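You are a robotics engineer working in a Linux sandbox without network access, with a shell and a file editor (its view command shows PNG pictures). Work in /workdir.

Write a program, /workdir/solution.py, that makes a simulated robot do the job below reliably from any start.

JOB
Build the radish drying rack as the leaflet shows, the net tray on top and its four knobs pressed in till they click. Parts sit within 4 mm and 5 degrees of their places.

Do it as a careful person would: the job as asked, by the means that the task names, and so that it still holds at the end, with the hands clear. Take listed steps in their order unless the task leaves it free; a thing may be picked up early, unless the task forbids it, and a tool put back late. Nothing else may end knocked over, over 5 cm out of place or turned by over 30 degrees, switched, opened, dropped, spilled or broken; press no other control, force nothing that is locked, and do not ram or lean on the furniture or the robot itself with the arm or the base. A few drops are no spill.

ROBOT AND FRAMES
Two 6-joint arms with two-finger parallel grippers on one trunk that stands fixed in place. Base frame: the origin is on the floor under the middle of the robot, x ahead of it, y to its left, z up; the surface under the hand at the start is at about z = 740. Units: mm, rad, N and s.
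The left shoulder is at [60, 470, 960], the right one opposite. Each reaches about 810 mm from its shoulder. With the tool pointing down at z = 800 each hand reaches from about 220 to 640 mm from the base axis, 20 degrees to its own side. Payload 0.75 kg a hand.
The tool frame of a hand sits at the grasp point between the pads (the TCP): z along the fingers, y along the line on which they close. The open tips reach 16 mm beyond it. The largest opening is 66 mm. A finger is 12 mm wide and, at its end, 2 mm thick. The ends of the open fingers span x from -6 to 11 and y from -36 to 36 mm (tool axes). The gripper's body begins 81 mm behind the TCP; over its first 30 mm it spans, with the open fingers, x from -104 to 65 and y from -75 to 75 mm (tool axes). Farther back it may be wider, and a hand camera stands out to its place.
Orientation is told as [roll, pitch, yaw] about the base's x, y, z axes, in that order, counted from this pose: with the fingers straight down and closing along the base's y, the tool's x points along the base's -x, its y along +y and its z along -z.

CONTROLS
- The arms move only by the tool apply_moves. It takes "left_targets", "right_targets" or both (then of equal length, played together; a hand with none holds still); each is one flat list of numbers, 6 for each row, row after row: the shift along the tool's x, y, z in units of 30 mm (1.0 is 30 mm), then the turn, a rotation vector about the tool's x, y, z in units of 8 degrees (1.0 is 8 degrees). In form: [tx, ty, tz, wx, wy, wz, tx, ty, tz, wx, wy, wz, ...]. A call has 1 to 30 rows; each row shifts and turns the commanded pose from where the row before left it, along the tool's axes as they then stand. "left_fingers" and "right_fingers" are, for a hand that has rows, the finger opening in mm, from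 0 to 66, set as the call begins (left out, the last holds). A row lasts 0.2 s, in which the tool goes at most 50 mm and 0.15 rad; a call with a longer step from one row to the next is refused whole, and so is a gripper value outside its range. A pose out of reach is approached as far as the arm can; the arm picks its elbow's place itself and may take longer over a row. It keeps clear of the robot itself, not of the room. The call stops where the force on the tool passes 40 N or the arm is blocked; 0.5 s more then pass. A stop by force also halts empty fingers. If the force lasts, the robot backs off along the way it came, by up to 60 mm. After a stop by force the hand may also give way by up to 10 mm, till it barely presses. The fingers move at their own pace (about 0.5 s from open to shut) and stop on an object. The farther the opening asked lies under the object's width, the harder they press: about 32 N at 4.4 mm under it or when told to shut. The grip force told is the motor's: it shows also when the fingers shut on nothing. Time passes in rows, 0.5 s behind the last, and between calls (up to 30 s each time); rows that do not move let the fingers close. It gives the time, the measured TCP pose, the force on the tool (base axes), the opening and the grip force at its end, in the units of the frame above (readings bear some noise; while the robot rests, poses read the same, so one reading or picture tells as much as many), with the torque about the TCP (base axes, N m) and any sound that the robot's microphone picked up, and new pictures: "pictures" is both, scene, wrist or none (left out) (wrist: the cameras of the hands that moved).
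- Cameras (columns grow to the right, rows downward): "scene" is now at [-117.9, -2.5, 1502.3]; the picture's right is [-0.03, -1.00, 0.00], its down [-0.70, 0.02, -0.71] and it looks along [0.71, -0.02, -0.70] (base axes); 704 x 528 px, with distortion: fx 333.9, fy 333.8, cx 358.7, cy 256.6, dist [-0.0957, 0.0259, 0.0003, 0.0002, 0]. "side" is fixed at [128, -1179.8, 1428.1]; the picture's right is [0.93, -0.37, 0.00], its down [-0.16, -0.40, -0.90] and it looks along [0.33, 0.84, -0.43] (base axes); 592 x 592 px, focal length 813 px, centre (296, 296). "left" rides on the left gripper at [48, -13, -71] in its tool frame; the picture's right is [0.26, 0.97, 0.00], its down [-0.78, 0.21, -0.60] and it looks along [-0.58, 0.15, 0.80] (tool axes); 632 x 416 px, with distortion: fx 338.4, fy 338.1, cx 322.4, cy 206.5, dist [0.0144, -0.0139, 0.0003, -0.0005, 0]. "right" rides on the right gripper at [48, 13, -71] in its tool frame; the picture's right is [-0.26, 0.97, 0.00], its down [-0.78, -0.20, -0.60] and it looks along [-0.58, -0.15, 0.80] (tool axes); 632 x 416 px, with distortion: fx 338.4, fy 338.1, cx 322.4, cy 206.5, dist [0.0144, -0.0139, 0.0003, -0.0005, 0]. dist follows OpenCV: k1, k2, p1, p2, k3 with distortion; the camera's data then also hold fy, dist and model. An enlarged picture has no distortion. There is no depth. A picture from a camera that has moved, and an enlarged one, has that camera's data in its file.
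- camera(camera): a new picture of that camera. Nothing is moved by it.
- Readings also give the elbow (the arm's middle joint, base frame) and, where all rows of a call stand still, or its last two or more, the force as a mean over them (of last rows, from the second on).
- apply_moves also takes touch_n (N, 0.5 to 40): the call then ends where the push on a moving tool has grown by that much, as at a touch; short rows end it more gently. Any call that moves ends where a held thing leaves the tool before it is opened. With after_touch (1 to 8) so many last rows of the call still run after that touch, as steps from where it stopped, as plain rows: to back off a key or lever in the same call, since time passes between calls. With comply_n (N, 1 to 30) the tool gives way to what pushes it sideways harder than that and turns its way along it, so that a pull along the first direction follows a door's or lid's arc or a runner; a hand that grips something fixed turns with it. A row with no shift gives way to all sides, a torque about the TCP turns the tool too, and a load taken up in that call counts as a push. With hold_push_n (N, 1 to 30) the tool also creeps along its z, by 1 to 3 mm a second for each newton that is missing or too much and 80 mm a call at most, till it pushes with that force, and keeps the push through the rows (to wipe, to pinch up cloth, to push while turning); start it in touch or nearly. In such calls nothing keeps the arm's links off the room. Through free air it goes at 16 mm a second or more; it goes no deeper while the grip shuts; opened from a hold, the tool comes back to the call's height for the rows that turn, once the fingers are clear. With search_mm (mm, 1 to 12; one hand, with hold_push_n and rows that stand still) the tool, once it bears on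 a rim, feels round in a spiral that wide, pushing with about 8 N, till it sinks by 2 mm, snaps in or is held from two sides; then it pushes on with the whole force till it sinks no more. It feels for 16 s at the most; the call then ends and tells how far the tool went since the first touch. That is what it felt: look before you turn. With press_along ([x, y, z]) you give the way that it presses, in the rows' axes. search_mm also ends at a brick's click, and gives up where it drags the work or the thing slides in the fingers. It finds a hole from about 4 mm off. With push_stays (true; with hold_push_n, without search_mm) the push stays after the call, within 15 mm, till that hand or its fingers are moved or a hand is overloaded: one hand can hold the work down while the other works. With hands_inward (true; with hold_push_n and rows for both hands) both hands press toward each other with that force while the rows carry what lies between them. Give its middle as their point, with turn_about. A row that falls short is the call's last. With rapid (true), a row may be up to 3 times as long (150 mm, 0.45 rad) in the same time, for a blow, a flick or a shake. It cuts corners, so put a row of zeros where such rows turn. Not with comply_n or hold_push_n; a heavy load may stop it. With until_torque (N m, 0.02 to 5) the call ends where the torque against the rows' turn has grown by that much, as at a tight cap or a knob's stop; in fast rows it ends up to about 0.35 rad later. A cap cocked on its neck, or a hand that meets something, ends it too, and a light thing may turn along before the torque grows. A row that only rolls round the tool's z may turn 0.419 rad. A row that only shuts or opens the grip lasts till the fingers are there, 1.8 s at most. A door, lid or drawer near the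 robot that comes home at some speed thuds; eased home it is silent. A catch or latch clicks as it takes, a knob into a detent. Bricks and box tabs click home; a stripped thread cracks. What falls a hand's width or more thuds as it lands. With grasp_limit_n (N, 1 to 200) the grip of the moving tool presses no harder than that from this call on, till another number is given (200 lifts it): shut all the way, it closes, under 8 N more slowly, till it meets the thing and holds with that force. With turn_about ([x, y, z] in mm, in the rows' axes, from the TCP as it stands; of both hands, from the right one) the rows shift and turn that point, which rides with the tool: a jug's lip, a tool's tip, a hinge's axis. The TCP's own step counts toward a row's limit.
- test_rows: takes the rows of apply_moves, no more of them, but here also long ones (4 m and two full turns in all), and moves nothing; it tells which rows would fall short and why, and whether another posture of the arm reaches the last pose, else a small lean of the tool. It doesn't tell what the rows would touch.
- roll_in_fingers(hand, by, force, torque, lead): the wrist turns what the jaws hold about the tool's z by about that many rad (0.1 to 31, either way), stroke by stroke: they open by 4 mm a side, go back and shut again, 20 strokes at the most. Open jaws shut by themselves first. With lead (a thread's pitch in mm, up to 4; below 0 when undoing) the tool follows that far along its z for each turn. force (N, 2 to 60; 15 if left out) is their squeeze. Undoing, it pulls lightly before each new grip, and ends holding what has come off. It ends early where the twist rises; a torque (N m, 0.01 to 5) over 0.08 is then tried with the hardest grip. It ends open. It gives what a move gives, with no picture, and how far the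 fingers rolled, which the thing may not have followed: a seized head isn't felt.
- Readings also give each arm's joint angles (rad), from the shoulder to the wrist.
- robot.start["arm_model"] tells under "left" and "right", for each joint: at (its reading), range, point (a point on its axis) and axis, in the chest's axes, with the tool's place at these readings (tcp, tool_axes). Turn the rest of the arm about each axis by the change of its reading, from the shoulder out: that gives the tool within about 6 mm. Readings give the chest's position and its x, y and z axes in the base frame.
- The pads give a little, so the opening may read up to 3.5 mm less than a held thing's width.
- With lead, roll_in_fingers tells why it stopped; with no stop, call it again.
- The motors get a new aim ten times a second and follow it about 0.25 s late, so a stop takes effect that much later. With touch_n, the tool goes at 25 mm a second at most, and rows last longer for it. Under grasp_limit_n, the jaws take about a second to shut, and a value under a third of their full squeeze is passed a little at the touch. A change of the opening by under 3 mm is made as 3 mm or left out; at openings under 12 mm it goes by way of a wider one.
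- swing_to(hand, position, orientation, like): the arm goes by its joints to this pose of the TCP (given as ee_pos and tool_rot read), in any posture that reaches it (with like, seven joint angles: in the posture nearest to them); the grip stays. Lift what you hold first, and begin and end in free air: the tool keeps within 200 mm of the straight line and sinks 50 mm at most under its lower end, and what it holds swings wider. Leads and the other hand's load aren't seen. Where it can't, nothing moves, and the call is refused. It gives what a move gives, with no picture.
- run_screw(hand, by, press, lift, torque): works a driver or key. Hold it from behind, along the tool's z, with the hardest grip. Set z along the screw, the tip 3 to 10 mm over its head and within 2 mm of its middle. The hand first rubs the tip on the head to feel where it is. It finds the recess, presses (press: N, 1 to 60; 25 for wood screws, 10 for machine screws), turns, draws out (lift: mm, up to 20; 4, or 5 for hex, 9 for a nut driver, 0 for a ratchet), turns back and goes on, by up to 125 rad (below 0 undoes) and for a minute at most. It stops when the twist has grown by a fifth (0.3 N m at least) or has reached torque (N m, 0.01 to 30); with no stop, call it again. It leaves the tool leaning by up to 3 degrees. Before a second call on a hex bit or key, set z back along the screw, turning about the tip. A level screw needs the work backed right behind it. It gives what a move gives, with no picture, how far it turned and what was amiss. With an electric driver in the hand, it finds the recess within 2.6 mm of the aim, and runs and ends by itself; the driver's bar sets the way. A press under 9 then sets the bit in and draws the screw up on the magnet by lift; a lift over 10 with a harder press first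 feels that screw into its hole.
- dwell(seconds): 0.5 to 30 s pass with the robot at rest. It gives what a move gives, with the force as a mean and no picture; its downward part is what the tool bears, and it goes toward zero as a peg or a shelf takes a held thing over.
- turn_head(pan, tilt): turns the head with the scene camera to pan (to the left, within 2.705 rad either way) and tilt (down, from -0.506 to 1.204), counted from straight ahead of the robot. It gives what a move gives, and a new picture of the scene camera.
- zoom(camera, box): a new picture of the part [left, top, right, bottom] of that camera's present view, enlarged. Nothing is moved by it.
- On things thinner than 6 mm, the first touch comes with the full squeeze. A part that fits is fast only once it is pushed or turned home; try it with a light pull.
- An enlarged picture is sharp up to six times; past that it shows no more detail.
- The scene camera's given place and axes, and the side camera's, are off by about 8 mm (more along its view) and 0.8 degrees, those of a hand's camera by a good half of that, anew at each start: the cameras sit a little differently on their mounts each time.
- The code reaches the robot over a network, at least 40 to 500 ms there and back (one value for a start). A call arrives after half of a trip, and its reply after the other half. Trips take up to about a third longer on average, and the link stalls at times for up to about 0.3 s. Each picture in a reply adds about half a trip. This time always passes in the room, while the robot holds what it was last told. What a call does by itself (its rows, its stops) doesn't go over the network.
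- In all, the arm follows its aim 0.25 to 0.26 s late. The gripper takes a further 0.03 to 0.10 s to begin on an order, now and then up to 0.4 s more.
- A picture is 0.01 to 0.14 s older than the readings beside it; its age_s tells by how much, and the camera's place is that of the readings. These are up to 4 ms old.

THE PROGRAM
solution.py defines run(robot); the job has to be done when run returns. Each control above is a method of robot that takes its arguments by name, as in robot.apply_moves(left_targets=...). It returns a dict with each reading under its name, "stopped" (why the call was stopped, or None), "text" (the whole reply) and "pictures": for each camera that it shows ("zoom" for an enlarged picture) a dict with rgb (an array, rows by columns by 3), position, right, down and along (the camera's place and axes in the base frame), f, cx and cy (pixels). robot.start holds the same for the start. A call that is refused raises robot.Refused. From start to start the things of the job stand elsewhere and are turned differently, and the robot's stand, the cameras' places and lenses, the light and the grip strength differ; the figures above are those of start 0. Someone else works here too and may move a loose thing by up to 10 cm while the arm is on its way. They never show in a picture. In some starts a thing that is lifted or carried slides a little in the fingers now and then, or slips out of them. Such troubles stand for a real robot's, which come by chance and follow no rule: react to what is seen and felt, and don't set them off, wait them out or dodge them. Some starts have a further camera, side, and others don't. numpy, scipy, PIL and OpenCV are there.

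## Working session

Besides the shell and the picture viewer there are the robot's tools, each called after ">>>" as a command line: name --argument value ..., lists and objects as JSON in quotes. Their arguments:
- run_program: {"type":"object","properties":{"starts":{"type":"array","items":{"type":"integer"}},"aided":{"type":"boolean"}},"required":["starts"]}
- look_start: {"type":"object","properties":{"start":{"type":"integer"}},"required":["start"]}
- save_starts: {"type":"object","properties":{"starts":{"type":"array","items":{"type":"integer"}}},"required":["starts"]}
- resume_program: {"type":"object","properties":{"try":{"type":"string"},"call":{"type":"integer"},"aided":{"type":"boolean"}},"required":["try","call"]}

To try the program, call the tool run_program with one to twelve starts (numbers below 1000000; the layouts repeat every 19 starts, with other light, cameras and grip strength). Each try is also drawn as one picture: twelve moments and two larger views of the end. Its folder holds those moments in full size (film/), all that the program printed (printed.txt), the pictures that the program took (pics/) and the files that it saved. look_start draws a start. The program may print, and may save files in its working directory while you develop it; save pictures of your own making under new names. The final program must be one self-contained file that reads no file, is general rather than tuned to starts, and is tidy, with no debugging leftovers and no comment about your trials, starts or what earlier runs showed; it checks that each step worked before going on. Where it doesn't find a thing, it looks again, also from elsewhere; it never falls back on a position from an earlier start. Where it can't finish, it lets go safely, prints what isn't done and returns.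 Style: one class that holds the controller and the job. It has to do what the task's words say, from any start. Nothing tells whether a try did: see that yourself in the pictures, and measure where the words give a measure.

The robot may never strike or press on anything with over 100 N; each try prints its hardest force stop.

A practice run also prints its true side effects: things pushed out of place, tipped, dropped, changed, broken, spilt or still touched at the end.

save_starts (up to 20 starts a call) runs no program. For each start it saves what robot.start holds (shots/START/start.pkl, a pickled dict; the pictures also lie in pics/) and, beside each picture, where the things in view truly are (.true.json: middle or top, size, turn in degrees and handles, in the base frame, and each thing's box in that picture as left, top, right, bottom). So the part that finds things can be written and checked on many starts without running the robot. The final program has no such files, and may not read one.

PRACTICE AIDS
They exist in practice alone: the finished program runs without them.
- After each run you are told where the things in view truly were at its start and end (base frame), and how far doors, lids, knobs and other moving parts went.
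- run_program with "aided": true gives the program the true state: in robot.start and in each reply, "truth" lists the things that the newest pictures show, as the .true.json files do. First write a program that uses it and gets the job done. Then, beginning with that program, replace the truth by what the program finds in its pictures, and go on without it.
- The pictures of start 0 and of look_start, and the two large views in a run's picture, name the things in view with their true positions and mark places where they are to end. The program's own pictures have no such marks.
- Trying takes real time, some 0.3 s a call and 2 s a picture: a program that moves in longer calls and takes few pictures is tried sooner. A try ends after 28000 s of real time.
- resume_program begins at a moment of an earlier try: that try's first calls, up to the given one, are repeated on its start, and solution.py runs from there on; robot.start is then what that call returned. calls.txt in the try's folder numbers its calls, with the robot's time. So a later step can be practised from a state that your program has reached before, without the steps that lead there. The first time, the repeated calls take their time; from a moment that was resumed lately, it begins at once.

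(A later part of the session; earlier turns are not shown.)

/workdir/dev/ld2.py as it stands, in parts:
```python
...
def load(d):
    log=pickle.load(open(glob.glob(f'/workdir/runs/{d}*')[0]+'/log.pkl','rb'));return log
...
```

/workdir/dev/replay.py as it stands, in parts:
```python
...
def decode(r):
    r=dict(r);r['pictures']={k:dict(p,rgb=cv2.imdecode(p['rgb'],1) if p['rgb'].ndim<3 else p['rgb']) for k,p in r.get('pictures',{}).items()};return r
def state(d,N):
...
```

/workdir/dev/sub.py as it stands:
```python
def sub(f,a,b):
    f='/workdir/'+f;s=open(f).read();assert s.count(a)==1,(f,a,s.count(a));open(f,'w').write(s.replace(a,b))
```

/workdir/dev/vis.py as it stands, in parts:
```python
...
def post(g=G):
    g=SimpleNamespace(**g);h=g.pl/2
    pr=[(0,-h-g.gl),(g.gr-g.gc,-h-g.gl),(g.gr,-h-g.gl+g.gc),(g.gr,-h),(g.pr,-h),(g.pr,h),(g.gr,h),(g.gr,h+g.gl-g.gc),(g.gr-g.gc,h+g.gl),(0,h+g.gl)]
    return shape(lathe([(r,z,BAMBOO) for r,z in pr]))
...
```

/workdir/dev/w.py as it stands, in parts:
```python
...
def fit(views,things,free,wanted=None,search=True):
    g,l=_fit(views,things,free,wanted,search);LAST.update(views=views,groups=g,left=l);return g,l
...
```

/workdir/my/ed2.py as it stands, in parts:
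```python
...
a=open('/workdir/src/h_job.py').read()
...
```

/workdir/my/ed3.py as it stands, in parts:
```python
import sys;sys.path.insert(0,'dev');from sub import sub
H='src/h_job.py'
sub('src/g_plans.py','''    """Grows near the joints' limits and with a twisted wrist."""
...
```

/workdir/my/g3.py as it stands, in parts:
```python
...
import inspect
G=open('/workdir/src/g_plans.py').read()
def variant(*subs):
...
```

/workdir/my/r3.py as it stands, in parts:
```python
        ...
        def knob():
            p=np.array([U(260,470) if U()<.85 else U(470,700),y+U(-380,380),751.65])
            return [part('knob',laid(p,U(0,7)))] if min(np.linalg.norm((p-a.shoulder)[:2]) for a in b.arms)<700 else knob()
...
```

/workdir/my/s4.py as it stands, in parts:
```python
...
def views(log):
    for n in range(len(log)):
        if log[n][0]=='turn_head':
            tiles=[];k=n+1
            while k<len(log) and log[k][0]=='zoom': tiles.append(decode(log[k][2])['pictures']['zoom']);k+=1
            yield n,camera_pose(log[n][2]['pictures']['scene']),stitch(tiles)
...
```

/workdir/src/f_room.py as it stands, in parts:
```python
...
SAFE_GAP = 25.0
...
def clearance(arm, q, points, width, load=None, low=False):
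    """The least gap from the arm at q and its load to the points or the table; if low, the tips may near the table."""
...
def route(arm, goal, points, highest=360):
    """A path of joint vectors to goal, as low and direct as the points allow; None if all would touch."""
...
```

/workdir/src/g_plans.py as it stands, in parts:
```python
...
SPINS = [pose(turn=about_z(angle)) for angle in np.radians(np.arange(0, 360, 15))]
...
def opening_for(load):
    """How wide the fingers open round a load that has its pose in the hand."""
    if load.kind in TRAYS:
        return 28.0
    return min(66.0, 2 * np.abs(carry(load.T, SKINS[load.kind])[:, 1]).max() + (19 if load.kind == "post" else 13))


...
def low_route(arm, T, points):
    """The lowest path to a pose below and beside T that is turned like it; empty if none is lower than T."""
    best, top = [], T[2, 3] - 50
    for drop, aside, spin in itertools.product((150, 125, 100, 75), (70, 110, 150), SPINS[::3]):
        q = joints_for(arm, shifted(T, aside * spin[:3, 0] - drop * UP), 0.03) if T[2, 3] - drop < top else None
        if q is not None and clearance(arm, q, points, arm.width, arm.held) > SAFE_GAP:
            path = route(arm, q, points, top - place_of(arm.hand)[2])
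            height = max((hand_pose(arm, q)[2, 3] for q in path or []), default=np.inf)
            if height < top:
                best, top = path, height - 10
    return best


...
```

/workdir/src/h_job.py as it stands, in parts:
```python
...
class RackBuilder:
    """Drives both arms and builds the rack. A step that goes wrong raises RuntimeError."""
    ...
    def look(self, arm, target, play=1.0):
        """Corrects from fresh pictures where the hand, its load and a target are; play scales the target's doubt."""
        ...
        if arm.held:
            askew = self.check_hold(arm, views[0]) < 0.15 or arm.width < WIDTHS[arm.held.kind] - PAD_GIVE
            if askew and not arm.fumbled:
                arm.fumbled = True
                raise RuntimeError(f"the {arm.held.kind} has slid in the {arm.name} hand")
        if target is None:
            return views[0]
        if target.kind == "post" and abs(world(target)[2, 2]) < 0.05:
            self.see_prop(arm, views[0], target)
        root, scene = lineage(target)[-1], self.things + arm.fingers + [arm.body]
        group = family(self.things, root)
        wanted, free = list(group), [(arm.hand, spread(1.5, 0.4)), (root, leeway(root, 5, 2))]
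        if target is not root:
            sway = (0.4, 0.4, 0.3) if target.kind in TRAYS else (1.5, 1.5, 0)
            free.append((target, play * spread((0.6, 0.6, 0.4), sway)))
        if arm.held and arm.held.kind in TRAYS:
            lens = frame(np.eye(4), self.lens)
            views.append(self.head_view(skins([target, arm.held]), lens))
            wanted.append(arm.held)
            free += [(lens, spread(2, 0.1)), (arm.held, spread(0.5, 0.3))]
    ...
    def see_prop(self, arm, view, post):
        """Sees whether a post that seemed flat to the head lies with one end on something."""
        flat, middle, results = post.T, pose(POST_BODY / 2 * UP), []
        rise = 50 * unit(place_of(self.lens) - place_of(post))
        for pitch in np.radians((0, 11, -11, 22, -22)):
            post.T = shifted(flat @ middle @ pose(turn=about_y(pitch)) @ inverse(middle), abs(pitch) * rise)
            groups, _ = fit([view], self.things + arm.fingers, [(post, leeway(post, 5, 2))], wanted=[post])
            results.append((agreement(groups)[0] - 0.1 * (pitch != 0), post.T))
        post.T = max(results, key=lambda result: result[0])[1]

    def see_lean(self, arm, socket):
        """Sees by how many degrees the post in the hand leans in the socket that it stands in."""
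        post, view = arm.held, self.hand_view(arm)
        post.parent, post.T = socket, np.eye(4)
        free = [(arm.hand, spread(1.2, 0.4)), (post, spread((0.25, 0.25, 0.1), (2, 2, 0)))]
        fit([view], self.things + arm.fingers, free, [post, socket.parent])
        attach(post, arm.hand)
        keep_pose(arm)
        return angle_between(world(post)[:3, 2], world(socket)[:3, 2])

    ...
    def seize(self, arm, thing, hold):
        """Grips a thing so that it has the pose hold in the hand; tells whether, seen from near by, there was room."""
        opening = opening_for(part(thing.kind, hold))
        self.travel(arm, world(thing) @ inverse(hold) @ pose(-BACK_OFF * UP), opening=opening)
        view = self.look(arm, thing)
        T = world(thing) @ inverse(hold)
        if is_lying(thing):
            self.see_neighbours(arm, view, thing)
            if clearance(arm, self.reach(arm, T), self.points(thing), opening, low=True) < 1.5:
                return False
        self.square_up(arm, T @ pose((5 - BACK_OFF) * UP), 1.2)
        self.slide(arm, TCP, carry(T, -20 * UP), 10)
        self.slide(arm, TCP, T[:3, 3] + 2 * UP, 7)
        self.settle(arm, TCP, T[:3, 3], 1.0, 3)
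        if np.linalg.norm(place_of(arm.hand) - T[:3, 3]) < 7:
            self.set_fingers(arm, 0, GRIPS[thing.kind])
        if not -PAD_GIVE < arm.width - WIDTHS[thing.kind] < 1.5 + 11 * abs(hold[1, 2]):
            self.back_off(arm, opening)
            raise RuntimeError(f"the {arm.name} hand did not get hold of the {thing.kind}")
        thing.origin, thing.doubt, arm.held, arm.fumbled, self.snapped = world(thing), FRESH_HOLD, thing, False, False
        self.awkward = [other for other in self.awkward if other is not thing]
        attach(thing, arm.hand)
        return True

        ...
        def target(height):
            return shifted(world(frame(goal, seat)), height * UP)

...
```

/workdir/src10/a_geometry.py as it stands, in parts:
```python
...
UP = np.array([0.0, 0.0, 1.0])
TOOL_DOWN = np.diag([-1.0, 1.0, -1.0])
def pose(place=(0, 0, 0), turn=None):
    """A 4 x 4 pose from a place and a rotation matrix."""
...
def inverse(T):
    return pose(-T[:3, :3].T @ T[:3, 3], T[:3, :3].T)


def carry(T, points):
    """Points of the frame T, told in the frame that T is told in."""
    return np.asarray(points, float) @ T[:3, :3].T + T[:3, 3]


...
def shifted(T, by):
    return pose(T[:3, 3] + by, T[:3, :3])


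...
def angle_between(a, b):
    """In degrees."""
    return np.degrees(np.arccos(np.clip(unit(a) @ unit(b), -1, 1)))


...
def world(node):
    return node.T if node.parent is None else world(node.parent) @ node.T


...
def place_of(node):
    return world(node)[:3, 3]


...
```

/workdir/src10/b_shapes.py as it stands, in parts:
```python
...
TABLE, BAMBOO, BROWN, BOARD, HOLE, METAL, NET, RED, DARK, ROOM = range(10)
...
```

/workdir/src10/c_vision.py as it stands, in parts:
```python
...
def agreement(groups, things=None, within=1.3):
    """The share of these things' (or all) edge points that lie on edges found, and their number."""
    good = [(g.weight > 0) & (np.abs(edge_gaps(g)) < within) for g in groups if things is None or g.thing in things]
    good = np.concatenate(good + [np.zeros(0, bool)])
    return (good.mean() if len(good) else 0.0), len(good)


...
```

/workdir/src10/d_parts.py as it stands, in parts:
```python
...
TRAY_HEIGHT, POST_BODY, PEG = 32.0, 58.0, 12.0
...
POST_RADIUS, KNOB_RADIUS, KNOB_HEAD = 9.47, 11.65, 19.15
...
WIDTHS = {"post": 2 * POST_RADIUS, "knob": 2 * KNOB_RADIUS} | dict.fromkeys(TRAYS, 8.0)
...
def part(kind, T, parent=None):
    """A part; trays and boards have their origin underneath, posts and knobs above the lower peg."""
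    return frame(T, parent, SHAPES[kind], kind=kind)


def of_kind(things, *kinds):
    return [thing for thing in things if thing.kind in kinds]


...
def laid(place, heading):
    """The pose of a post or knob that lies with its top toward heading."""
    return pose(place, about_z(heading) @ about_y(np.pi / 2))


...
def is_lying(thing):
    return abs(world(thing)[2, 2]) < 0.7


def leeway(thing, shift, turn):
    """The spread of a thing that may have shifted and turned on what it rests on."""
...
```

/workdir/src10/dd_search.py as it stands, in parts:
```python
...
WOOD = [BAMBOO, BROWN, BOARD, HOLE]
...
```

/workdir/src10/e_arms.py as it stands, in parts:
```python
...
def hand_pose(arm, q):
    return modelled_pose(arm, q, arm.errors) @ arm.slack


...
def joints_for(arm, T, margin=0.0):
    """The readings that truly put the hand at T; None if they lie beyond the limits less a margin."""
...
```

```bash
cd /workdir && cat > my/r9.py <<'EOF'
import sys;sys.path.insert(0,'/workdir/dev')
from lib import *
cases=[c for f in ('/tmp/cases13.pkl','/tmp/cases5.pkl') for c in pickle.load(open(f,'rb')) if c[1][2,3]>900]
print(len(cases),sum(c[3] for c in cases))
def low_route(arm, T, points):
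    best, top = [], T[2, 3] - 50
    n=0
    for drop, aside, spin in itertools.product((150, 125, 100, 75), (70, 110, 160, 220), SPINS[::3]):
        q = joints_for(arm, shifted(T, aside * spin[:3, 0] - drop * UP), 0.01) if T[2, 3] - drop < top else None
        if q is not None and clearance(arm, q, points, arm.width, arm.held) > 15:
            n+=1
            path = route(arm, q, points, top - place_of(arm.hand)[2])
            height = max((hand_pose(arm, q)[2, 3] for q in path or []), default=np.inf)
            if height < top:
                best, top, how = path, height - 10,(drop,aside)
    return (n,round(top-730),how) if best else n
for arm,T,points,ok in cases:
    if not ok:
        t0=time.time();print(arm.name,T[:3,3].round(),T[:3,2].round(2),low_route(arm,T,points),f'{time.time()-t0:.1f}')
EOF
python my/r9.py
```

```text
76 65
left [583. 118. 998.] [ 0.42 -0.73 -0.54] (2, 133, (125, 220)) 0.3
left [602. 115. 994.] [ 0.25 -0.94 -0.21] 30 3.5
left [384. 160. 998.] [ 0.73  0.42 -0.54] (16, 187, (75, 220)) 3.6
left [ 385. -141.  994.] [ 0.85 -0.49 -0.21] 0 0.1
left [398. -62. 994.] [ 0.94 -0.25 -0.21] 11 3.1
left [425. -85. 991.] [0.98 0.   0.21] 0 0.1
right [405. 131. 994.] [ 0.85  0.49 -0.21] 0 0.1
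left [368.  18. 994.] [ 0.98  0.   -0.21] 2 1.0
left [455. -14. 996.] [ 0.91 -0.   -0.42] 10 2.5
left [338.  54. 994.] [ 0.98 -0.   -0.21] 6 3.0
left [ 385. -120.  994.] [ 0.95 -0.25 -0.21] 2 0.7
```

```bash
cd /workdir && python - <<'EOF'
import sys
sys.path.insert(0,'dev')
from sub import sub
sub('src/g_plans.py','(70, 110, 150), SPINS[::3]','(70, 110, 160, 220), SPINS[::3]')
sub('src/g_plans.py','drop * UP), 0.03) if','drop * UP), 0.02) if')
sub('src/g_plans.py','arm.width, arm.held) > SAFE_GAP:\n            path','arm.width, arm.held) > SAFE_GAP - 5:\n            path')
EOF
ls runs/090_start154 | head -20; grep -n "not where" runs/090_start154/dbg.txt | head -3; awk 'NR>=1' runs/090_start154/dbg.txt | grep -n -m1 "not where" ; cat dev/drop.py
```

```text
calls.txt
dbg.txt
film
film.png
fit_0054_knob.jpg
fit_0063_hold.jpg
fit_0078_knob.jpg
fit_0087_knob.jpg
fit_0096_knob.jpg
fit_0105_knob.jpg
fit_0114_knob.jpg
fit_0123_knob.jpg
fit_0132_knob.jpg
fit_0141_knob.jpg
fit_0150_knob.jpg
fit_0159_knob.jpg
fit_0168_knob.jpg
fit_0177_knob.jpg
fit_0186_knob.jpg
fit_0195_knob.jpg
_X=X
class X(_X):
    def work(s):
        s.site=np.eye(4);s.calibrate();conds=[(240,0),(240,45),(240,12),(120,45),(240,70),(240,0),(120,70),(240,12),(240,25),(120,45),(240,0),(240,45),(240,12),(240,70),(240,25),(240,90)]
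        def knobs(): return [np.array(t['centre']) for t in s.robot.truth if 'knob' in t['name']]
        for h,off in conds:
          for attempt in range(2):
            try:
                s.survey();K=knobs();best=None
                ways=sorted([w for k in of_kind(s.things,'knob') for w in s.ways_to_take(k)[:8] if abs(angle_between(w.hold[:3,2],-UP)-80)<16 and w.hold[0,2]>0],key=lambda w:w.cost)
                for w in ways:
                    a=w.arm;pts=s.points(w.thing)
                    for x,y,hd in itertools.product((330,370),(200,300,100),(-90,-70,-110,-50)):
                        T=pose((x,y*a.side,755+h),leaning(np.radians(hd*a.side),angle_between(w.hold[:3,2],-UP)-off));q=joints_for(a,T,0.05)
                        if q is not None and clearance(a,q,pts,23,part('knob',w.hold))>25: best=(w,T);break
                    if best: break
                if not best: print('no way',h,off);break
                w,T=best;a=w.arm;s.make_way(a)
                if not s.seize(a,w.thing,w.hold): continue
                s.lift(a,TCP,HOVER);s.look(a,None);s.travel(a,T);s.hand_view(a)
                t0=min((t for t in s.robot.truth if 'knob' in t['name']),key=lambda t:np.linalg.norm(t['centre']-place_of(a.hand)));p=np.array(t0['centre'])
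                s.things.remove(a.held);a.held=None;s.send(a,[a.aim],opening=27);s.robot.dwell(seconds=2)
                e=min((t for t in s.robot.truth if t['name']==t0['name'] and all(np.linalg.norm(t['centre']-k)>2 for k in K)),key=lambda t:np.linalg.norm((t['centre']-p)[:2]))
                print(f'h{h} off{off} tilt{t0["tilt"]} at',p,'ran',(e['centre']-p)[:2],int(np.linalg.norm((e['centre']-p)[:2])),'z',e['centre'][2]);break
            except Exception as e:
                print('err',h,off,str(e)[:50])
                for a in s.arms:
                    if a.held: s.put_back(a)
                s.get_clear()
```

```bash
cd /workdir && sed -n 1,200p runs/090_start154/dbg.txt | cut -c1-200 | tail -n +12 | head -40
```

```text
[33 100s]   mount -2.4 -2.0 0.2
[35 106s]   mount -2.4 -2.1 0.2
[38 121s]   mount -2.5 -2.1 0.1
[40 124s]   mount -2.4 -2.0 0.2
[43 138s]   mount -2.4 -2.0 0.2
[43 138s] calibrated right 7 res 0.6 0.2 0.3 0.2 0.3 0.1 err 0.1 0.4 -0.9 -0.7 4.2 5.1 | 6.4 2.0 -0.2 0.2 0.1 0.0
[48 145s] survey {} net tray 511,-417,0; slatted tray 485,445,0; drip tray 485,-48,0; board 484,-215,-0; board 573,149,-0; knob 411,245,12; knob 311,-128,12; knob 333,107,12; knob 388,167,12 built 1
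[52 153s] survey {} net tray 511,-417,0; slatted tray 485,445,0; drip tray 485,-48,0; board 484,-215,-0; board 573,149,-0; knob 411,245,12; knob 311,-128,12; knob 332,108,12; knob 388,167,12 built 1
[54 166s]   look l knob rel 1.0 -0.5 0.5 moved 0.5 -0.2 0.0 a=0.95/86 all=0.95/86 
[55 166s]     square n=1 off 0.1 0.1 -0.1
[58 170s]     settle z=18.4 n=1 off -0.2 0.2 -0.2 F -0.3 0.1 1.6
[59 171s]   grip 22.6
[62 175s]     lift n=3 1.6 -0.8 30.5 F 0.2 0.9 -2.4
[63 176s]   look l   hold 0.1 0.2 -0.7 -0.0 -0.0 0.0 a=0.79/116 w=22.6 tilt 89 t89 z783 
[67 187s] HEARD thud
[76 212s] survey {} net tray 511,-417,0; slatted tray 485,445,0; drip tray 485,-48,0; board 484,-215,-0; board 573,149,-0; knob 311,-128,12; knob 333,107,12; knob 388,167,12; knob 338,185,12 built 1
[78 218s]   look l knob rel 1.3 0.1 0.1 moved 1.1 0.2 0.0 a=0.29/86 all=0.29/86 
[85 239s] survey {} net tray 511,-417,0; slatted tray 485,445,0; drip tray 485,-48,0; board 484,-215,0; board 573,149,-0; knob 311,-128,12; knob 332,107,12; knob 388,167,12; knob 338,185,12 built 1
[87 245s]   look l knob rel 1.3 -0.0 0.1 moved 1.1 -0.0 0.0 a=0.29/86 all=0.29/86 
[94 265s] survey {} net tray 511,-417,0; slatted tray 485,445,0; drip tray 485,-48,0; board 484,-215,0; board 573,149,-0; knob 311,-128,12; knob 332,108,12; knob 388,167,12; knob 338,185,12 built 1
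[96 271s]   look l knob rel 1.4 -0.1 0.1 moved 1.2 0.0 0.0 a=0.28/85 all=0.28/85 
[103 292s] survey {} net tray 511,-417,0; slatted tray 485,445,0; drip tray 485,-48,0; board 484,-215,0; board 573,149,-0; knob 311,-128,12; knob 332,107,12; knob 388,167,12; knob 338,185,12 built 1
[105 298s]   look l knob rel 1.4 0.2 0.1 moved 1.2 0.2 0.0 a=0.28/85 all=0.28/85 
[112 318s] survey {} net tray 511,-417,0; slatted tray 485,445,-0; drip tray 485,-48,0; board 484,-215,0; board 573,149,-0; knob 311,-128,12; knob 332,108,12; knob 388,167,12; knob 338,185,12 built 1
[114 324s]   look l knob rel 1.4 0.4 0.1 moved 1.2 0.3 0.0 a=0.27/84 all=0.27/84 
[121 345s] survey {} net tray 511,-417,0; slatted tray 485,445,-0; drip tray 485,-48,0; board 484,-215,-0; board 573,149,-0; knob 311,-128,12; knob 332,108,12; knob 388,167,12; knob 338,185,12 built 1
[123 351s]   look l knob rel 1.5 -0.5 0.1 moved 1.3 -0.3 0.0 a=0.29/86 all=0.29/86 
[130 372s] survey {} net tray 511,-417,0; slatted tray 485,445,-0; drip tray 485,-48,0; board 484,-215,-0; board 573,149,-0; knob 311,-128,12; knob 332,108,12; knob 388,167,12; knob 338,185,12 built 1
[132 378s]   look l knob rel 1.3 0.3 0.1 moved 1.1 0.2 0.0 a=0.27/85 all=0.27/85 
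[139 398s] survey {} net tray 511,-417,0; slatted tray 485,445,0; drip tray 485,-48,0; board 484,-215,-0; board 573,149,-0; knob 311,-128,12; knob 333,107,12; knob 388,167,12; knob 338,185,12 built 1
[141 405s]   look l knob rel 1.5 -0.5 0.1 moved 1.3 -0.3 0.0 a=0.29/85 all=0.29/85 
[148 425s] survey {} net tray 511,-417,0; slatted tray 485,445,0; drip tray 485,-48,0; board 484,-215,-0; board 573,149,-0; knob 311,-128,12; knob 333,107,12; knob 388,167,12; knob 338,185,12 built 1
[150 431s]   look l knob rel 1.3 0.1 0.0 moved 1.2 0.1 0.0 a=0.29/86 all=0.29/86 
[157 451s] survey {} net tray 511,-417,0; slatted tray 485,445,0; drip tray 485,-48,0; board 484,-215,-0; board 573,149,-0; knob 311,-128,12; knob 332,107,12; knob 388,167,12; knob 338,185,12 built 1
[159 457s]   look l knob rel 1.4 0.0 0.0 moved 1.3 0.0 0.0 a=0.27/85 all=0.27/85 
[166 478s] survey {} net tray 511,-417,0; slatted tray 485,445,-0; drip tray 485,-48,0; board 484,-215,-0; board 573,149,-0; knob 311,-128,12; knob 332,108,12; knob 388,167,12; knob 338,185,12 built 1
[168 484s]   look l knob rel 1.3 -0.4 0.0 moved 1.1 -0.3 0.0 a=0.26/86 all=0.26/86 
[175 504s] survey {} net tray 511,-417,0; slatted tray 485,445,-0; drip tray 485,-48,0; board 484,-215,-0; board 573,149,-0; knob 311,-128,12; knob 332,108,12; knob 388,167,12; knob 338,185,12 built 1
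[177 510s]   look l knob rel 1.3 0.1 0.0 moved 1.2 0.1 0.0 a=0.27/85 all=0.27/85 
[184 531s] survey {} net tray 511,-417,0; slatted tray 485,445,0; drip tray 485,-48,0; board 484,-215,-0; board 573,149,-0; knob 311,-128,12; knob 332,107,12; knob 388,167,12; knob 338,185,12 built 1
```

View /workdir/runs/090_start154/fit_0087_knob.jpg

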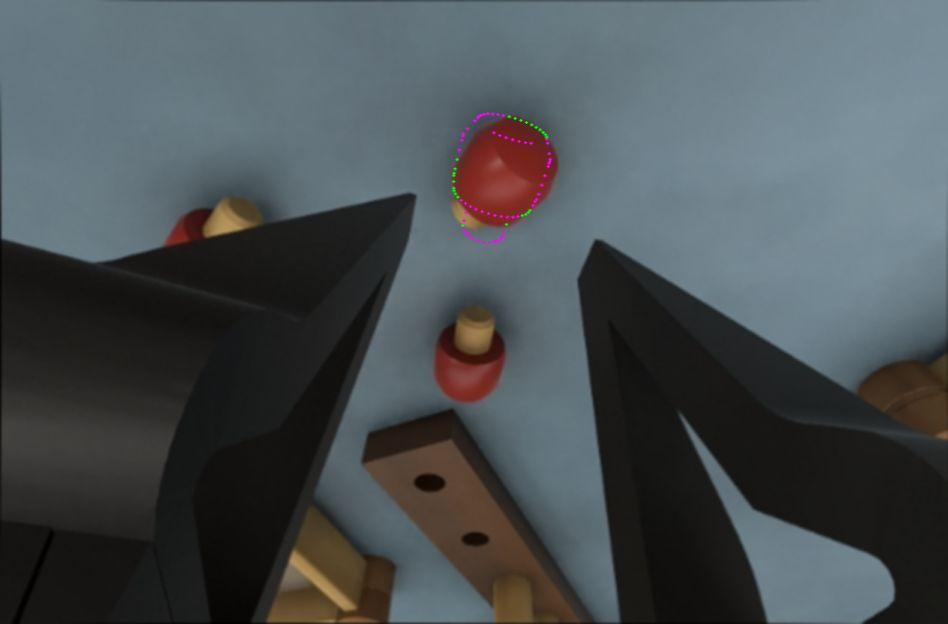

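```bash
cd /workdir && cat src/dd_search.py | sed -n 95,222p; grep -n "def leeway" -A12 src/*.py; grep -n "def is_lying" -A4 src/*.py;  grep -n "def set_down" -A8 src/*.py; grep -n "def fit" -A45 src/c_vision.py
```

```text
    """Of guesses, each a list of things, the one that makes the scene most like the view."""
    extent = project(view, skins(sum(guesses, [])))
    low, high = extent.min(0).clip(0, view.size), extent.max(0).clip(0, view.size) + 1
    step = max(1.5, np.sqrt(np.prod(high - low) / 6000))
    pixels = np.mgrid[low[0]:high[0]:step, low[1]:high[1]:step].reshape(2, -1).T
    eye, rays = place_of(view.camera), sight_rays(view, pixels)
    seen = sample(view.looks, pixels[None])[0]
    depth, behind, _, _ = cast(things, eye, rays)
    misses = []
    for guess in guesses:
        reach, material, _, owner = cast(guess, eye, rays)
        material = np.where((owner >= 0) & (reach < depth + 3), material, behind)
        misses.append(np.minimum((((seen - LOOKS[material]) / LOOK_SPREAD) ** 2).sum(1), 16).sum())
    return guesses[int(np.argmin(misses))]


def borne_out(view, things, guess):
    """Draws a guess, whose first thing bears the others, onto the view; tells whether its edges are there."""
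    groups, _ = fit([view], things + guess, [(guess[0], leeway(guess[0], 6, 3))], wanted=guess)
    share, count = agreement(groups)
    return share > 0.55 and count > 8


def sharpest(view, things, guesses):
    """Of guesses, each a list of things that are well placed, the one with which most edges are found."""
    scores = []
    for guess in guesses:
        groups = visible_edges(view, things + guess, things + guess, 3)
        for group in groups:
            find_edges(group, 2)
        share, count = agreement(groups, within=1.8)
        scores.append((share - 0.45) * count)
    return guesses[int(np.argmax(scores))]


def occupants(view, things, holder, kind, seats, choose):
    """The posts or knobs that stand in a holder's seats; choose tells which of some guesses is best."""
    guesses = [part(kind, pose(seat), holder) for seat in seats]
    present = list(guesses)
    for guess in sorted(guesses, key=lambda g: -place_of(g)[0]) * 2:
        present = [other for other in present if other is not guess]
        present += choose(view, things + present, [[], [guess]])
    return present


def find_trays(view, table, kinds):
    """The trays of these kinds: stacked on their posts as far as the rack is built, or loose."""
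    things = []
    for tier, kind in reversed(list(enumerate(TRAYS))):
        if kind not in kinds or of_kind(things, kind):
            continue
        guesses = [[part(kind, seek_tray(view, things, table, kind, 0))]]
        if tier:
            guesses.append(rack(seek_tray(view, things, table, kind, tier * TIER), tier + 1))
        guesses = [guess for guess in guesses if borne_out(view, things, guess)]
        if guesses:
            things += likeliest(view, things, guesses)
    return things


def find_board(view, things, table, known):
    """One more peg board with its posts, or nothing; at a known pose it may also be hidden."""
    def with_posts(board):
        return [board] + occupants(view, things + [board], board, "post", HOLES, likeliest)

    sought, guesses = seek_board(view, things, table), []
    known = [T for T in known if all(np.linalg.norm((T - b.T)[:3, 3]) > 120 for b in of_kind(things, "board"))]
    for k, T in enumerate(known + [sought @ pose((shift, 0, 0)) for shift in (0, -48, 48)]):
        board = part("board", T)
        if borne_out(view, things, with_posts(board)):
            guesses.append(with_posts(board))
        elif k < len(known):
            guesses.append(with_posts(part("board", T)))
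    return likeliest(view, things, guesses + [[]]) if guesses else []


def find_kit(view, table, kinds, boards):
    """The trays of these kinds and the boards, last seen at these poses, with the posts and knobs in them."""
    things = find_trays(view, table, kinds)
    for _ in range(COUNTS["board"]):
        things += find_board(view, things, table, boards)
    for base in of_kind(things, TRAYS[0]):
        top = top_tray(things, base)
        things += occupants(view, things, top, fastener(top), CORNERS, sharpest)
    return things


def strange_patches(view, things, materials, least):
    """Rays to the patches of these materials, over least mm², that the things do not account for.

    The largest come first; then come the halves of each, for two parts that touch make one patch.
    """
    eye = place_of(view.camera)
    step = 3.0 * view.f / (1.3 * (eye[2] - TABLE_Z))
    pixels = np.mgrid[0:view.size[0]:step, 0:view.size[1]:step].T
    expected = cast(things, eye, sight_rays(view, pixels.reshape(-1, 2)))[1].reshape(pixels.shape[:2])
    strange = materials_at(view, pixels)[..., materials].sum(-1) > 0.6
    strange &= ~grown(np.isin(expected, materials), 4.5, 3.0)
    count, labels = cv2.connectedComponents(strange.astype(np.uint8))
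    patches = sorted((pixels[labels == k] for k in range(1, count)), key=len, reverse=True)
    patches = [patch for patch in patches if least < 9 * len(patch) < 25 * least]
    for patch in [patch for patch in patches if 9 * len(patch) > 4 * least]:
        lengthwise = (patch - patch.mean(0)) @ np.linalg.eigh(np.cov(patch.T))[1][:, 1]
        patches += [patch[lengthwise < 0], patch[lengthwise >= 0]]
    return sight_rays(view, np.reshape([patch.mean(0) for patch in patches], (-1, 2)))


def find_stray(view, things, table, kind):
    """One more post or knob that lies on the table, a tray or a board, or nothing."""
    materials, middle, least = ([RED], 7.0, 90) if kind == "knob" else (WOOD, POST_BODY / 2, 250)
    eye, radius = place_of(view.camera), WIDTHS[kind] / 2
    levels = {0, 16} | {round(place_of(tray)[2] - TABLE_Z + FLOOR_TOP) for tray in of_kind(things, *TRAYS)}
    for ray in strange_patches(view, things, materials, least):
        guesses = [[]]
        for level in levels:
            place = eye + ray * (TABLE_Z + level + radius - eye[2]) / ray[2]
            below = cast(things, place, unit(np.array([(0.3, 0.2, -1), (-0.3, -0.2, -1), (0.2, -0.3, -1)])))[0].min()
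            if np.abs(PLAN[table] - place[:2]).max(1).min() < CELL and 0.6 * radius < below < 1.07 * radius + 5:
                guesses += [[part(kind, laid(place, heading) @ pose((0, 0, -middle)))]
                            for heading in np.radians(np.arange(90, 450 if kind == "knob" else 270, 20))]
                if kind == "knob":
                    guesses.append([part(kind, pose(place + (KNOB_HEAD - radius) * UP, TOOL_DOWN))])
        found = likeliest(view, things, guesses) if guesses[1:] else []
        if found and borne_out(view, things, found):
            return found
    return []


src/d_parts.py:130:def leeway(thing, shift, turn):
src/d_parts.py-131-    """The spread of a thing that may have shifted and turned on what it rests on."""
src/d_parts.py-132-    if not is_lying(thing):
src/d_parts.py-133-        return spread((shift, shift, 0), (0, 0, turn))
src/d_parts.py-134-    propped = abs(world(thing)[2, 2]) > 0.05
src/d_parts.py-135-    return spread((0.6 * shift * propped, shift, shift), (4 * turn, 2 * turn * propped, 0))
src/d_parts.py-136-
src/d_parts.py-137-
src/d_parts.py:126:def is_lying(thing):
src/d_parts.py-127-    return abs(world(thing)[2, 2]) < 0.7
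src/d_parts.py-128-
src/d_parts.py-129-
src/d_parts.py-130-def leeway(thing, shift, turn):
src/d_parts.py:112:def set_down(kind, T):
src/d_parts.py-113-    """The pose T, raised or lowered till the part touches the table."""
src/d_parts.py-114-    return shifted(T, (TABLE_Z - carry(T, SKINS[kind])[:, 2].min()) * UP)
src/d_parts.py-115-
src/d_parts.py-116-
src/d_parts.py-117-def top_tray(things, base):
src/d_parts.py-118-    return max(of_kind(family(things, base), *TRAYS), key=lambda tray: TRAYS.index(tray.kind))
src/d_parts.py-119-
src/d_parts.py-120-
217:def fit(views, things, free, wanted=None, search=True):
218-    """Moves the free nodes, pairs of node and spread, till the wanted things lie on the pictures.
219-
220-    Gives the edges with what was found for them, and the doubt that is left for each node.
221-    """
222-    nodes, sigma = [node for node, _ in free], np.concatenate([s for _, s in free])
223-    priors = [node.T for node in nodes]
224-
225-    def edges(pitch):
226-        return [g for v in views for g in visible_edges(v, things, things if wanted is None else wanted, pitch)]
227-
228-    groups = edges(10)
229-    if not groups:
230-        return [], sigma.reshape(-1, 6)
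231-    results = []
232-    for step in likely_steps(groups, nodes, sigma) if search else [0 * sigma]:
233-        for k, node in enumerate(nodes):
234-            node.T = priors[k] @ twist(step[6 * k:6 * k + 6])
235-        refine(groups, nodes, priors, sigma, (10, 7, 4, 3))
236-        results.append((agreement(groups)[0], [node.T for node in nodes]))
237-    for node, T in zip(nodes, max(results, key=lambda result: result[0])[1]):
238-        node.T = T
239-    groups = edges(6)
240-    if not groups:
241-        return [], sigma.reshape(-1, 6)
242-    return groups, refine(groups, nodes, priors, sigma, (5, 3, 2, 2)).reshape(-1, 6)
243-
244-
```

```bash
cd /workdir && python - <<'EOF'
import sys
sys.path.insert(0,'dev')
from sub import sub
sub('src/dd_search.py','''def find_stray(view, things, table, kind):
    """One more post or knob that lies on the table, a tray or a board, or nothing."""
    materials, middle, least = ([RED], 7.0, 90) if kind == "knob" else (WOOD, POST_BODY / 2, 250)
''','''def attitudes(kind, place):
    """The poses in which a post or knob may rest with its middle at a place; a knob may also stand on its head."""
    headings = np.radians(np.arange(90, 450 if kind == "knob" else 270, 20))
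    standing = [pose(place + (KNOB_HEAD - WIDTHS[kind] / 2) * UP, TOOL_DOWN)] if kind == "knob" else []
    return [laid(place, heading) @ pose(-MIDDLES[kind]) for heading in headings] + standing


def find_stray(view, things, table, kind):
    """One more post or knob that lies on the table, a tray or a board, or nothing."""
    materials, least = ([RED], 90) if kind == "knob" else (WOOD, 250)
''')
sub('src/dd_search.py','''                guesses += [[part(kind, laid(place, heading) @ pose((0, 0, -middle)))]
                            for heading in np.radians(np.arange(90, 450 if kind == "knob" else 270, 20))]
                if kind == "knob":
                    guesses.append([part(kind, pose(place + (KNOB_HEAD - radius) * UP, TOOL_DOWN))])
''','''                guesses += [[part(kind, T)] for T in attitudes(kind, place)]
''')
sub('src/h_job.py','''            self.see_prop(arm, views[0], target)
''','''            self.see_prop(arm, views[0], target)
        elif target.kind == "knob" and target.parent is None:
            self.see_attitude(arm, views[0], target)
''')
sub('src/h_job.py','''flat, middle, results = post.T, pose(POST_BODY / 2 * UP), []''','''flat, middle, results = post.T, pose(MIDDLES["post"]), []''')
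sub('src/h_job.py','''    def see_lean(self''','''    def see_attitude(self, arm, view, knob):
        """Sees how a loose knob is turned, which the head can hardly tell when the peg is hidden from it."""
        results = [(0.6, knob.T)]
        for T in [knob.T] + attitudes("knob", carry(knob.T, MIDDLES["knob"])):
            knob.T = T
            groups, _ = fit([view], self.things + arm.fingers, [(knob, leeway(knob, 5, 2))], wanted=[knob])
            results.append((agreement(groups)[0], knob.T))
            if results[1][0] > 0.7:
                break
        knob.T = max(results, key=lambda result: result[0])[1]

    def see_lean(self''')
sub('src/h_job.py','''        """Grips a thing so that it has the pose hold in the hand; tells whether, seen from near by, there was room."""
        opening = opening_for(part(thing.kind, hold))
''','''        """Grips a thing so that it has the pose hold in the hand; tells whether, seen from near by, it could."""
        opening, axis = opening_for(part(thing.kind, hold)), world(thing)[:3, 2]
''')
sub('src/h_job.py','''        T = world(thing) @ inverse(hold)
        if is_lying(thing):
''','''        T = world(thing) @ inverse(hold)
        if thing.kind == "knob" and angle_between(axis, world(thing)[:3, 2]) > 15:
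            return False
        if is_lying(thing):
''')
EOF
sed -n 1,30p src/d_parts.py; cat my/t1.py dev/replay.py; cat dev/w.py | head -80
```

```text
# ---------------------------------------------------------------- the kit

TRAY_HEIGHT, POST_BODY, PEG = 32.0, 58.0, 12.0
TIER = TRAY_HEIGHT + POST_BODY
WALL_TOP, FLOOR_TOP = 27.1, 7.7
POST_RADIUS, KNOB_RADIUS, KNOB_HEAD = 9.47, 11.65, 19.15
CORNERS = [np.array([x, y, TRAY_HEIGHT]) for x in (-110, 110) for y in (-68, 68)]
HOLES = [np.array([x, 0, 16.0]) for x in range(-120, 121, 48)]
FLOORS = {"drip tray": METAL, "slatted tray": BAMBOO, "net tray": NET}
TRAYS = list(FLOORS)
COUNTS = {"post": 8, "knob": 4, "board": 2} | dict.fromkeys(TRAYS, 1)
WIDTHS = {"post": 2 * POST_RADIUS, "knob": 2 * KNOB_RADIUS} | dict.fromkeys(TRAYS, 8.0)
WEIGHTS = {"post": 0.15, "knob": 0.1} | dict.fromkeys(TRAYS, 2.0)  # N; the table bears the rest of the drip tray
LOWER_PEG = [(0, -11.8, BAMBOO), (4.7, -11.8, BAMBOO), (5.9, -10.6, BAMBOO)]


def tray_shape(floor):
    bush = [(0, 0, BROWN), (13.42, 0, BROWN), (13.42, 31.8, BROWN), (7.7, 31.8, BROWN),
            (6.15, 30.5, HOLE), (6.15, 18.8, HOLE), (0, 18.8, HOLE)]
    walls = [block((-101, 101), (y - 4, y + 4), (4.1, WALL_TOP), BAMBOO) for y in (-68, 68)]
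    walls += [block((x - 4, x + 4), (-59, 59), (4.1, WALL_TOP), BAMBOO) for x in (-110, 110)]
    bands = [band for x, y, _ in CORNERS for band in lathe(bush, x, y)]
    if floor != BAMBOO:
        return shape(bands, walls + [block((-106, 106), (-64, 64), (4, FLOOR_TOP), floor)])
    slats = [block((x - 5.9, x + 5.9), (-64, 64), (4.85, FLOOR_TOP), floor) for x in 17.63 * np.arange(-5, 6)]
    return shape(bands, walls, fine=slats)


def post_shape():
    half = LOWER_PEG + [(5.9, 0, BAMBOO), (POST_RADIUS, 0, BAMBOO)]
# survey of a logged try at a given call, with the present code
import sys;sys.path.insert(0,'/workdir/dev')
import lib,replay
from lib import *
d=sys.argv[1];D=glob.glob(f'/workdir/runs/{d}*')[0];log=pickle.load(open(D+'/log.pkl','rb'))
st=replay.state(d,11)
for N in map(int,sys.argv[2:]):
    while log[N][0]!='turn_head': N+=1
    class Fake:
        start=log[0][2];n=N-1
        def __getattr__(s,name):
            def g(**k):
                Fake.n+=1;assert log[Fake.n][0]==name,(Fake.n,name,log[Fake.n][0]);return replay.decode(log[Fake.n][2])
            return g
    b=RackBuilder(Fake());b.__dict__.update(pickle.loads(pickle.dumps(st)));b.park=lambda *a:0;b.search_closely=lambda:0
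    t0=time.time();b.survey()
    print(N,f'{time.time()-t0:.1f}s',{k:b.missing(k) for k in COUNTS if b.missing(k)},'; '.join(f'{t.kind} {place_of(t)[0]:.0f},{place_of(t)[1]:.0f},{place_of(t)[2]-740:.0f} {np.degrees(bearing(t.T[:,2])):.0f}' for t in b.things if t.parent is None))
    print('  truth',[(t['centre'],t['yaw']) for t in log[N][2]['truth'] if 'knob' in t['name']])
# replays a try offline up to a call, with the try's own code; gives the builder and the module's globals
import glob,pickle,os,sys,cv2,numpy as np,types,tempfile
class Stop(BaseException): pass
def decode(r):
    r=dict(r);r['pictures']={k:dict(p,rgb=cv2.imdecode(p['rgb'],1) if p['rgb'].ndim<3 else p['rgb']) for k,p in r.get('pictures',{}).items()};return r
def state(d,N):
    D=glob.glob(f'/workdir/runs/{d}*')[0];f=f'{D}/state_{N}.pkl'
    if os.path.exists(f): return pickle.load(open(f,'rb'))
    log=pickle.load(open(D+'/log.pkl','rb'));cwd=os.getcwd();os.chdir(tempfile.mkdtemp())
    G={'__name__':'x'};exec(open(D+'/solution.py').read(),G)
    class Fake:
        start=log[0][2];Refused=KeyError;n=0
        def __getattr__(s,name):
            def g(**k):
                Fake.n+=1
                if Fake.n>N: raise Stop
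                assert log[Fake.n][0]==name,(Fake.n,name,log[Fake.n][0])
                return decode(log[Fake.n][2])
            return g
    b=G['RackBuilder'](Fake())
    try: b.work()
    except Stop: pass
    os.chdir(cwd);st={k:v for k,v in b.__dict__.items() if k!='robot'};pickle.dump(st,open(f,'wb'));return st
def collect(d,method='look'):
    """States (and arguments) just before each call of a method, with the number of calls made by then."""
    D=glob.glob(f'/workdir/runs/{d}*')[0];f=f'{D}/states_{method}.pkl'
    if os.path.exists(f): return pickle.load(open(f,'rb'))
    log=pickle.load(open(D+'/log.pkl','rb'));cwd=os.getcwd();os.chdir(tempfile.mkdtemp())
    G={'__name__':'x'};exec(open(D+'/solution.py').read(),G);out=[]
    class Fake:
        start=log[0][2];Refused=KeyError;n=0
        def __getattr__(s,name):
            def g(**k):
                Fake.n+=1
                if Fake.n>=len(log) or log[Fake.n][0]!=name: raise Stop
                return decode(log[Fake.n][2])
            return g
    B=G['RackBuilder'];orig=getattr(B,method)
    def hook(s,*a,**k):
        out.append((Fake.n,pickle.dumps(({k:v for k,v in s.__dict__.items() if k not in('robot','head_picture')},a))));return orig(s,*a,**k)
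    setattr(B,method,hook)
    try: B(Fake()).work()
    except Stop: pass
    os.chdir(cwd);pickle.dump(out,open(f,'wb'));return out
if __name__=='__main__':
    for d in sys.argv[1:]: print(d,len(collect(d)))
_fit=fit;LAST={}
def fit(views,things,free,wanted=None,search=True):
    g,l=_fit(views,things,free,wanted,search);LAST.update(views=views,groups=g,left=l);return g,l
def _n(s): return f'[{len(s.robot.log)-1} {s.robot.t:.0f}s]'
def _pic(s,tag):
    for k,v in enumerate(LAST.get('views',[])):
        cv2.imwrite(f'fit_{len(s.robot.log)-1:04d}_{tag.replace(" ","_")}{k or ""}.jpg',draw(v,LAST['groups'],1.5 if v.size[0]<800 else 1)[...,::-1],[1,80])
def _r(v): return ' '.join(f'{x:.1f}' for x in v)
class X(RackBuilder):
    def advance(s):
        try: return super().advance()
        except Exception as e:
            tb=traceback.extract_tb(e.__traceback__)
            say(_n(s),'!!!',e,'<','<'.join(f.name for f in tb[::-1][:7]));s.errs=getattr(s,'errs',[])+[f'{len(s.robot.log)-1}:{e}'];raise
    def read(s,r):
        super().read(r)
        if r.get('heard') and hasattr(s.robot,'log'): say(_n(s),'HEARD',r['heard'])
    def survey(s):
        try: super().survey()
        finally:
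            say(_n(s),'survey',str({k:s.missing(k) for k in COUNTS if s.missing(k)}),'; '.join(f'{t.kind} {place_of(t)[0]:.0f},{place_of(t)[1]:.0f},{place_of(t)[2]-740:.0f}' for t in s.things if t.parent is None),'built',len(family(s.things,of_kind(s.things,TRAYS[0])[0])) if s.things else 0)
    def calibrate_arm(s,arm,tray):
        super().calibrate_arm(arm,tray)
        res=[deg(untwist(inverse(modelled_pose(arm,q,arm.errors))@T)) for q,T,_ in arm.sightings]
        say(_n(s),'calibrated',arm.name,len(res),'res',_r(np.abs(res).max(0)) if res else '','err',_r(np.degrees(arm.errors[:6])),'|',_r(deg(arm.errors[6:12])))
    def check_hold(s,arm,view):
        t=arm.held;h=t.T
        try: return super().check_hold(arm,view)
        finally:
            if not getattr(s,'_in',0): say(_n(s),'  hold',arm.name[0],_r(deg(untwist(t.T@inverse(h)))),f'a={agreement(LAST["groups"])[0]:.2f}/{agreement(LAST["groups"])[1]}');_pic(s,'hold')
            s._h=f' hold {_r(deg(untwist(t.T@inverse(h))))} a={agreement(LAST["groups"])[0]:.2f}/{agreement(LAST["groups"])[1]}'
    def look(s,arm,target,play=1.0):
        H=arm.hand.T;W=world(target) if target else None;s._h='';K=arm.held
        s._in=1
        try: return super().look(arm,target,play)
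        finally:
            s._in=0
            g=LAST['groups'];rel=''
            if target:
                d=carry(inverse(arm.hand.T),place_of(target))-carry(inverse(H),W[:3,3])
                rel=f'{target.kind} rel {_r(arm.hand.T[:3,:3]@d)} moved {_r(place_of(target)-W[:3,3])} a={agreement(g,[target])[0]:.2f}/{agreement(g,[target])[1]} all={agreement(g)[0]:.2f}/{agreement(g)[1]}'
            if K and K.kind=='knob' and arm.held: s._h+=f' w={arm.width:.1f} tilt {angle_between(world(K)[:3,2],UP):.0f} '+s.truly(K).split('sway')[0]
            say(_n(s),'  look',arm.name[0],rel,s._h);_pic(s,target.kind if target else 'hold')
    def move(s,plan,seat,goal):
        if plan.cost<np.inf: say(_n(s),'MOVE',plan.thing.kind,_r(place_of(plan.thing)),'->',_r(world(frame(goal,seat))[:3,3]),plan.arm.name,f'cost {plan.cost:.1f} tilt-in-hand {angle_between(plan.hold[:3,2],-UP):.0f}')
        super().move(plan,seat,goal)
    def set_base(s,b):
        say(_n(s),'BASE',_r(place_of(b)),f'{np.degrees(bearing(b.T[:,0])):.0f}')
        try: super().set_base(b)
        finally: say(_n(s),'  site',_r(s.site[:3,3]),f'{np.degrees(bearing(s.site[:,0])):.0f}','got',_r(place_of(b)),f'{np.degrees(bearing(world(b)[:,0])):.0f}')
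    def put_back(s,arm):
        say(_n(s),'PUT BACK',arm.held.kind);super().put_back(arm)
    def lift(s,arm,point,by):
        n=len(s.robot.log);p=carry(arm.hand.T,point);super().lift(arm,point,by)
        say(_n(s),f'    lift n={len(s.robot.log)-n}',_r(carry(arm.hand.T,point)-p),'F',_r(arm.force))
    def set_fingers(s,arm,o,*a):
        super().set_fingers(arm,o,*a)
        if not o: say(_n(s),'  grip',f'{arm.width:.1f}')
    def settle(s,arm,point,goal,*a):
        n=len(s.robot.log);r=super().settle(arm,point,goal,*a)
        say(_n(s),f'    settle z={goal[2]-740:.1f} n={len(s.robot.log)-n} off',_r(carry(arm.hand.T,point)-goal),'F',_r(arm.force));return r
    def glide(s,arm,point,goal,heights,slant):
        n=len(s.robot.log);e0=carry(arm.hand.T,point)-goal;r=super().glide(arm,point,goal,heights,slant)
        say(_n(s),f'    glide n={len(s.robot.log)-n} from',_r(e0),'to',_r(r),'F',_r(arm.force));return r
    def truly(s,thing):
        if not s.robot.truth: return ''
        p=carry(world(thing),(29 if thing.kind=='post' else 4 if thing.kind=='knob' else 16)*UP)
        c=[t for t in s.robot.truth if thing.kind in t['name']]
        if not c: return ''
        t=min(c,key=lambda t:np.linalg.norm(t['centre']-p))
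        return f"t{t['tilt']} z{t['centre'][2]:.0f} sway "+''.join(str(min(9,u['tilt'])) for u in s.robot.truth if 'post' in u['name'] and u is not t and np.linalg.norm(u['centre'][:2]-s.site[:2,3])<140 and u['centre'][2]>795)
    def bear(s,arm,f):
        p=place_of(arm.hand);a=s.truly(arm.held);super().bear(arm,f)
        say(_n(s),'    bear',arm.held.kind,'went',_r(place_of(arm.hand)-p),'F',_r(arm.force),a,'->',s.truly(arm.held))
    def stroke(s,arm,socket):
        s._p=place_of(arm.hand);r=super().stroke(arm,socket)
        say(_n(s),'    STROKE',r,'F',_r(arm.force));return r
    def see_lean(s,arm,socket):
        r=super().see_lean(arm,socket);g=LAST['groups']
        say(_n(s),f'    LEAN {r:.1f} true',s.truly(arm.held),'went',_r(place_of(arm.hand)-s._p),f'level {grip_on(arm.held)[2]:.0f} a={agreement(g,[arm.held])[0]:.2f} all={agreement(g)[0]:.2f}');_pic(s,'lean');return r
```

```bash
cd /workdir && python - <<'EOF'
import sys
sys.path.insert(0,'dev')
from sub import sub
sub('src/d_parts.py','''WEIGHTS = {''','''MIDDLES = {"post": POST_BODY / 2 * UP, "knob": 7.0 * UP}
WEIGHTS = {''')
EOF
grep -n "^UP\|UP =" src/*.py; cat > my/t2.py <<'EOF'
# logged looks at loose knobs, redone with the present code
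import sys;sys.path.insert(0,'/workdir/dev')
import lib,replay
from lib import *
d=sys.argv[1];D=glob.glob(f'/workdir/runs/{d}*')[0];log=pickle.load(open(D+'/log.pkl','rb'))
for N in map(int,sys.argv[2:]):
    st=replay.state(d,N-1)
    class Fake:
        start=log[0][2];n=N-1
        def __getattr__(s,name):
            def g(**k):
                Fake.n+=1;assert log[Fake.n][0]==name,(Fake.n,name,log[Fake.n][0]);return replay.decode(log[Fake.n][2])
            return g
    b=RackBuilder(Fake());b.__dict__.update(st)
    arm=[a for a in b.arms if a.name in log[N][2]['pictures']][0]
    k=min(of_kind(b.things,'knob'),key=lambda t:np.linalg.norm(place_of(t)-carry(arm.hand.T,45*UP)));A=k.T;t0=time.time()
    try: b.look(arm,k);r='ok'
    except RuntimeError as e: r=e
    print(N,r,f'{time.time()-t0:.1f}s',A[:3,3],A[:3,2],'->',k.T[:3,3],k.T[:3,2],angle_between(A[:3,2],k.T[:3,2]))
    print('   truth',[(t['centre'],t['yaw'],t['tilt']) for t in log[N][2]['truth'] if 'knob' in t['name'] and np.linalg.norm(t['centre']-A[:3,3])<40])
EOF
grep "look . knob" runs/090_start157/dbg.txt | cut -c1-110; python my/t2.py 090_start154 54 78
```

```text
src/a_geometry.py:3:UP = np.array([0.0, 0.0, 1.0])
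src/e_arms.py:3:UPPER_ARM, UPPER_BEND, FOREARM, HAND_LENGTH = 305.86, 0.196, 300.0, 199.8
src/h_job.py:17:UPRIGHT = 1.05  # degrees; a post that is let go leaning more may jump out of its socket
[55 173s]   look r knob rel 0.8 -1.1 0.3 moved 0.7 -1.2 0.0 a=0.91/82 all=0.91/82 
[92 268s]   look l knob rel -1.2 0.3 0.4 moved -1.1 0.2 0.0 a=0.94/96 all=0.94/96 
[127 356s]   look l knob rel -1.8 -1.2 0.4 moved -1.5 -1.1 -0.0 a=0.47/95 all=0.47/95 
[150 425s]   look l knob rel -1.7 -0.5 0.4 moved -1.6 -0.9 -0.0 a=0.47/97 all=0.47/97 
[173 494s]   look l knob rel -1.9 -0.8 0.3 moved -1.6 -0.8 -0.0 a=0.46/94 all=0.46/94 
[196 562s]   look l knob rel -1.8 -1.2 0.4 moved -1.6 -1.2 -0.0 a=0.46/93 all=0.46/93 
[219 630s]   look l knob rel -2.0 -1.1 0.4 moved -1.7 -1.1 -0.0 a=0.45/96 all=0.45/96 
[242 698s]   look l knob rel -1.9 -0.9 0.3 moved -1.8 -0.9 -0.0 a=0.46/95 all=0.46/95 
[265 767s]   look l knob rel -2.1 -1.1 0.4 moved -1.9 -1.1 -0.0 a=0.50/98 all=0.50/98 
[299 852s]   look r knob rel 1.3 -1.8 -0.1 moved 1.2 -1.4 -0.0 a=0.93/82 all=0.93/82 
[322 904s]   look r knob rel 0.6 -1.0 0.3 moved 0.5 -1.0 0.0 a=0.98/81 all=0.98/81 
[343 951s]   look r knob rel 0.9 -1.6 0.5 moved 0.1 -1.8 -0.0 a=0.97/80 all=0.97/80 Traceback (most recent call last):
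  File "/workdir/my/t2.py", line 7, in <module>
    st=replay.state(d,N-1)
  File "/workdir/dev/replay.py", line 21, in state
    try: b.work()
         ~~~~~~^^
  File "<string>", line 2146, in work
  File "<string>", line 2116, in advance
  File "<string>", line 2008, in clear_site
  File "<string>", line 1975, in lay_aside
  File "<string>", line 1868, in move
  File "<string>", line 1715, in seize
  File "<string>", line 1468, in travel
  File "<string>", line 1408, in drive
  File "<string>", line 1387, in send
  File "/workdir/dev/replay.py", line 17, in g
    assert log[Fake.n][0]==name,(Fake.n,name,log[Fake.n][0])
           ^^^^^^^^^^^^^^^^^^^^
AssertionError: (49, 'apply_moves', 'turn_head')
```

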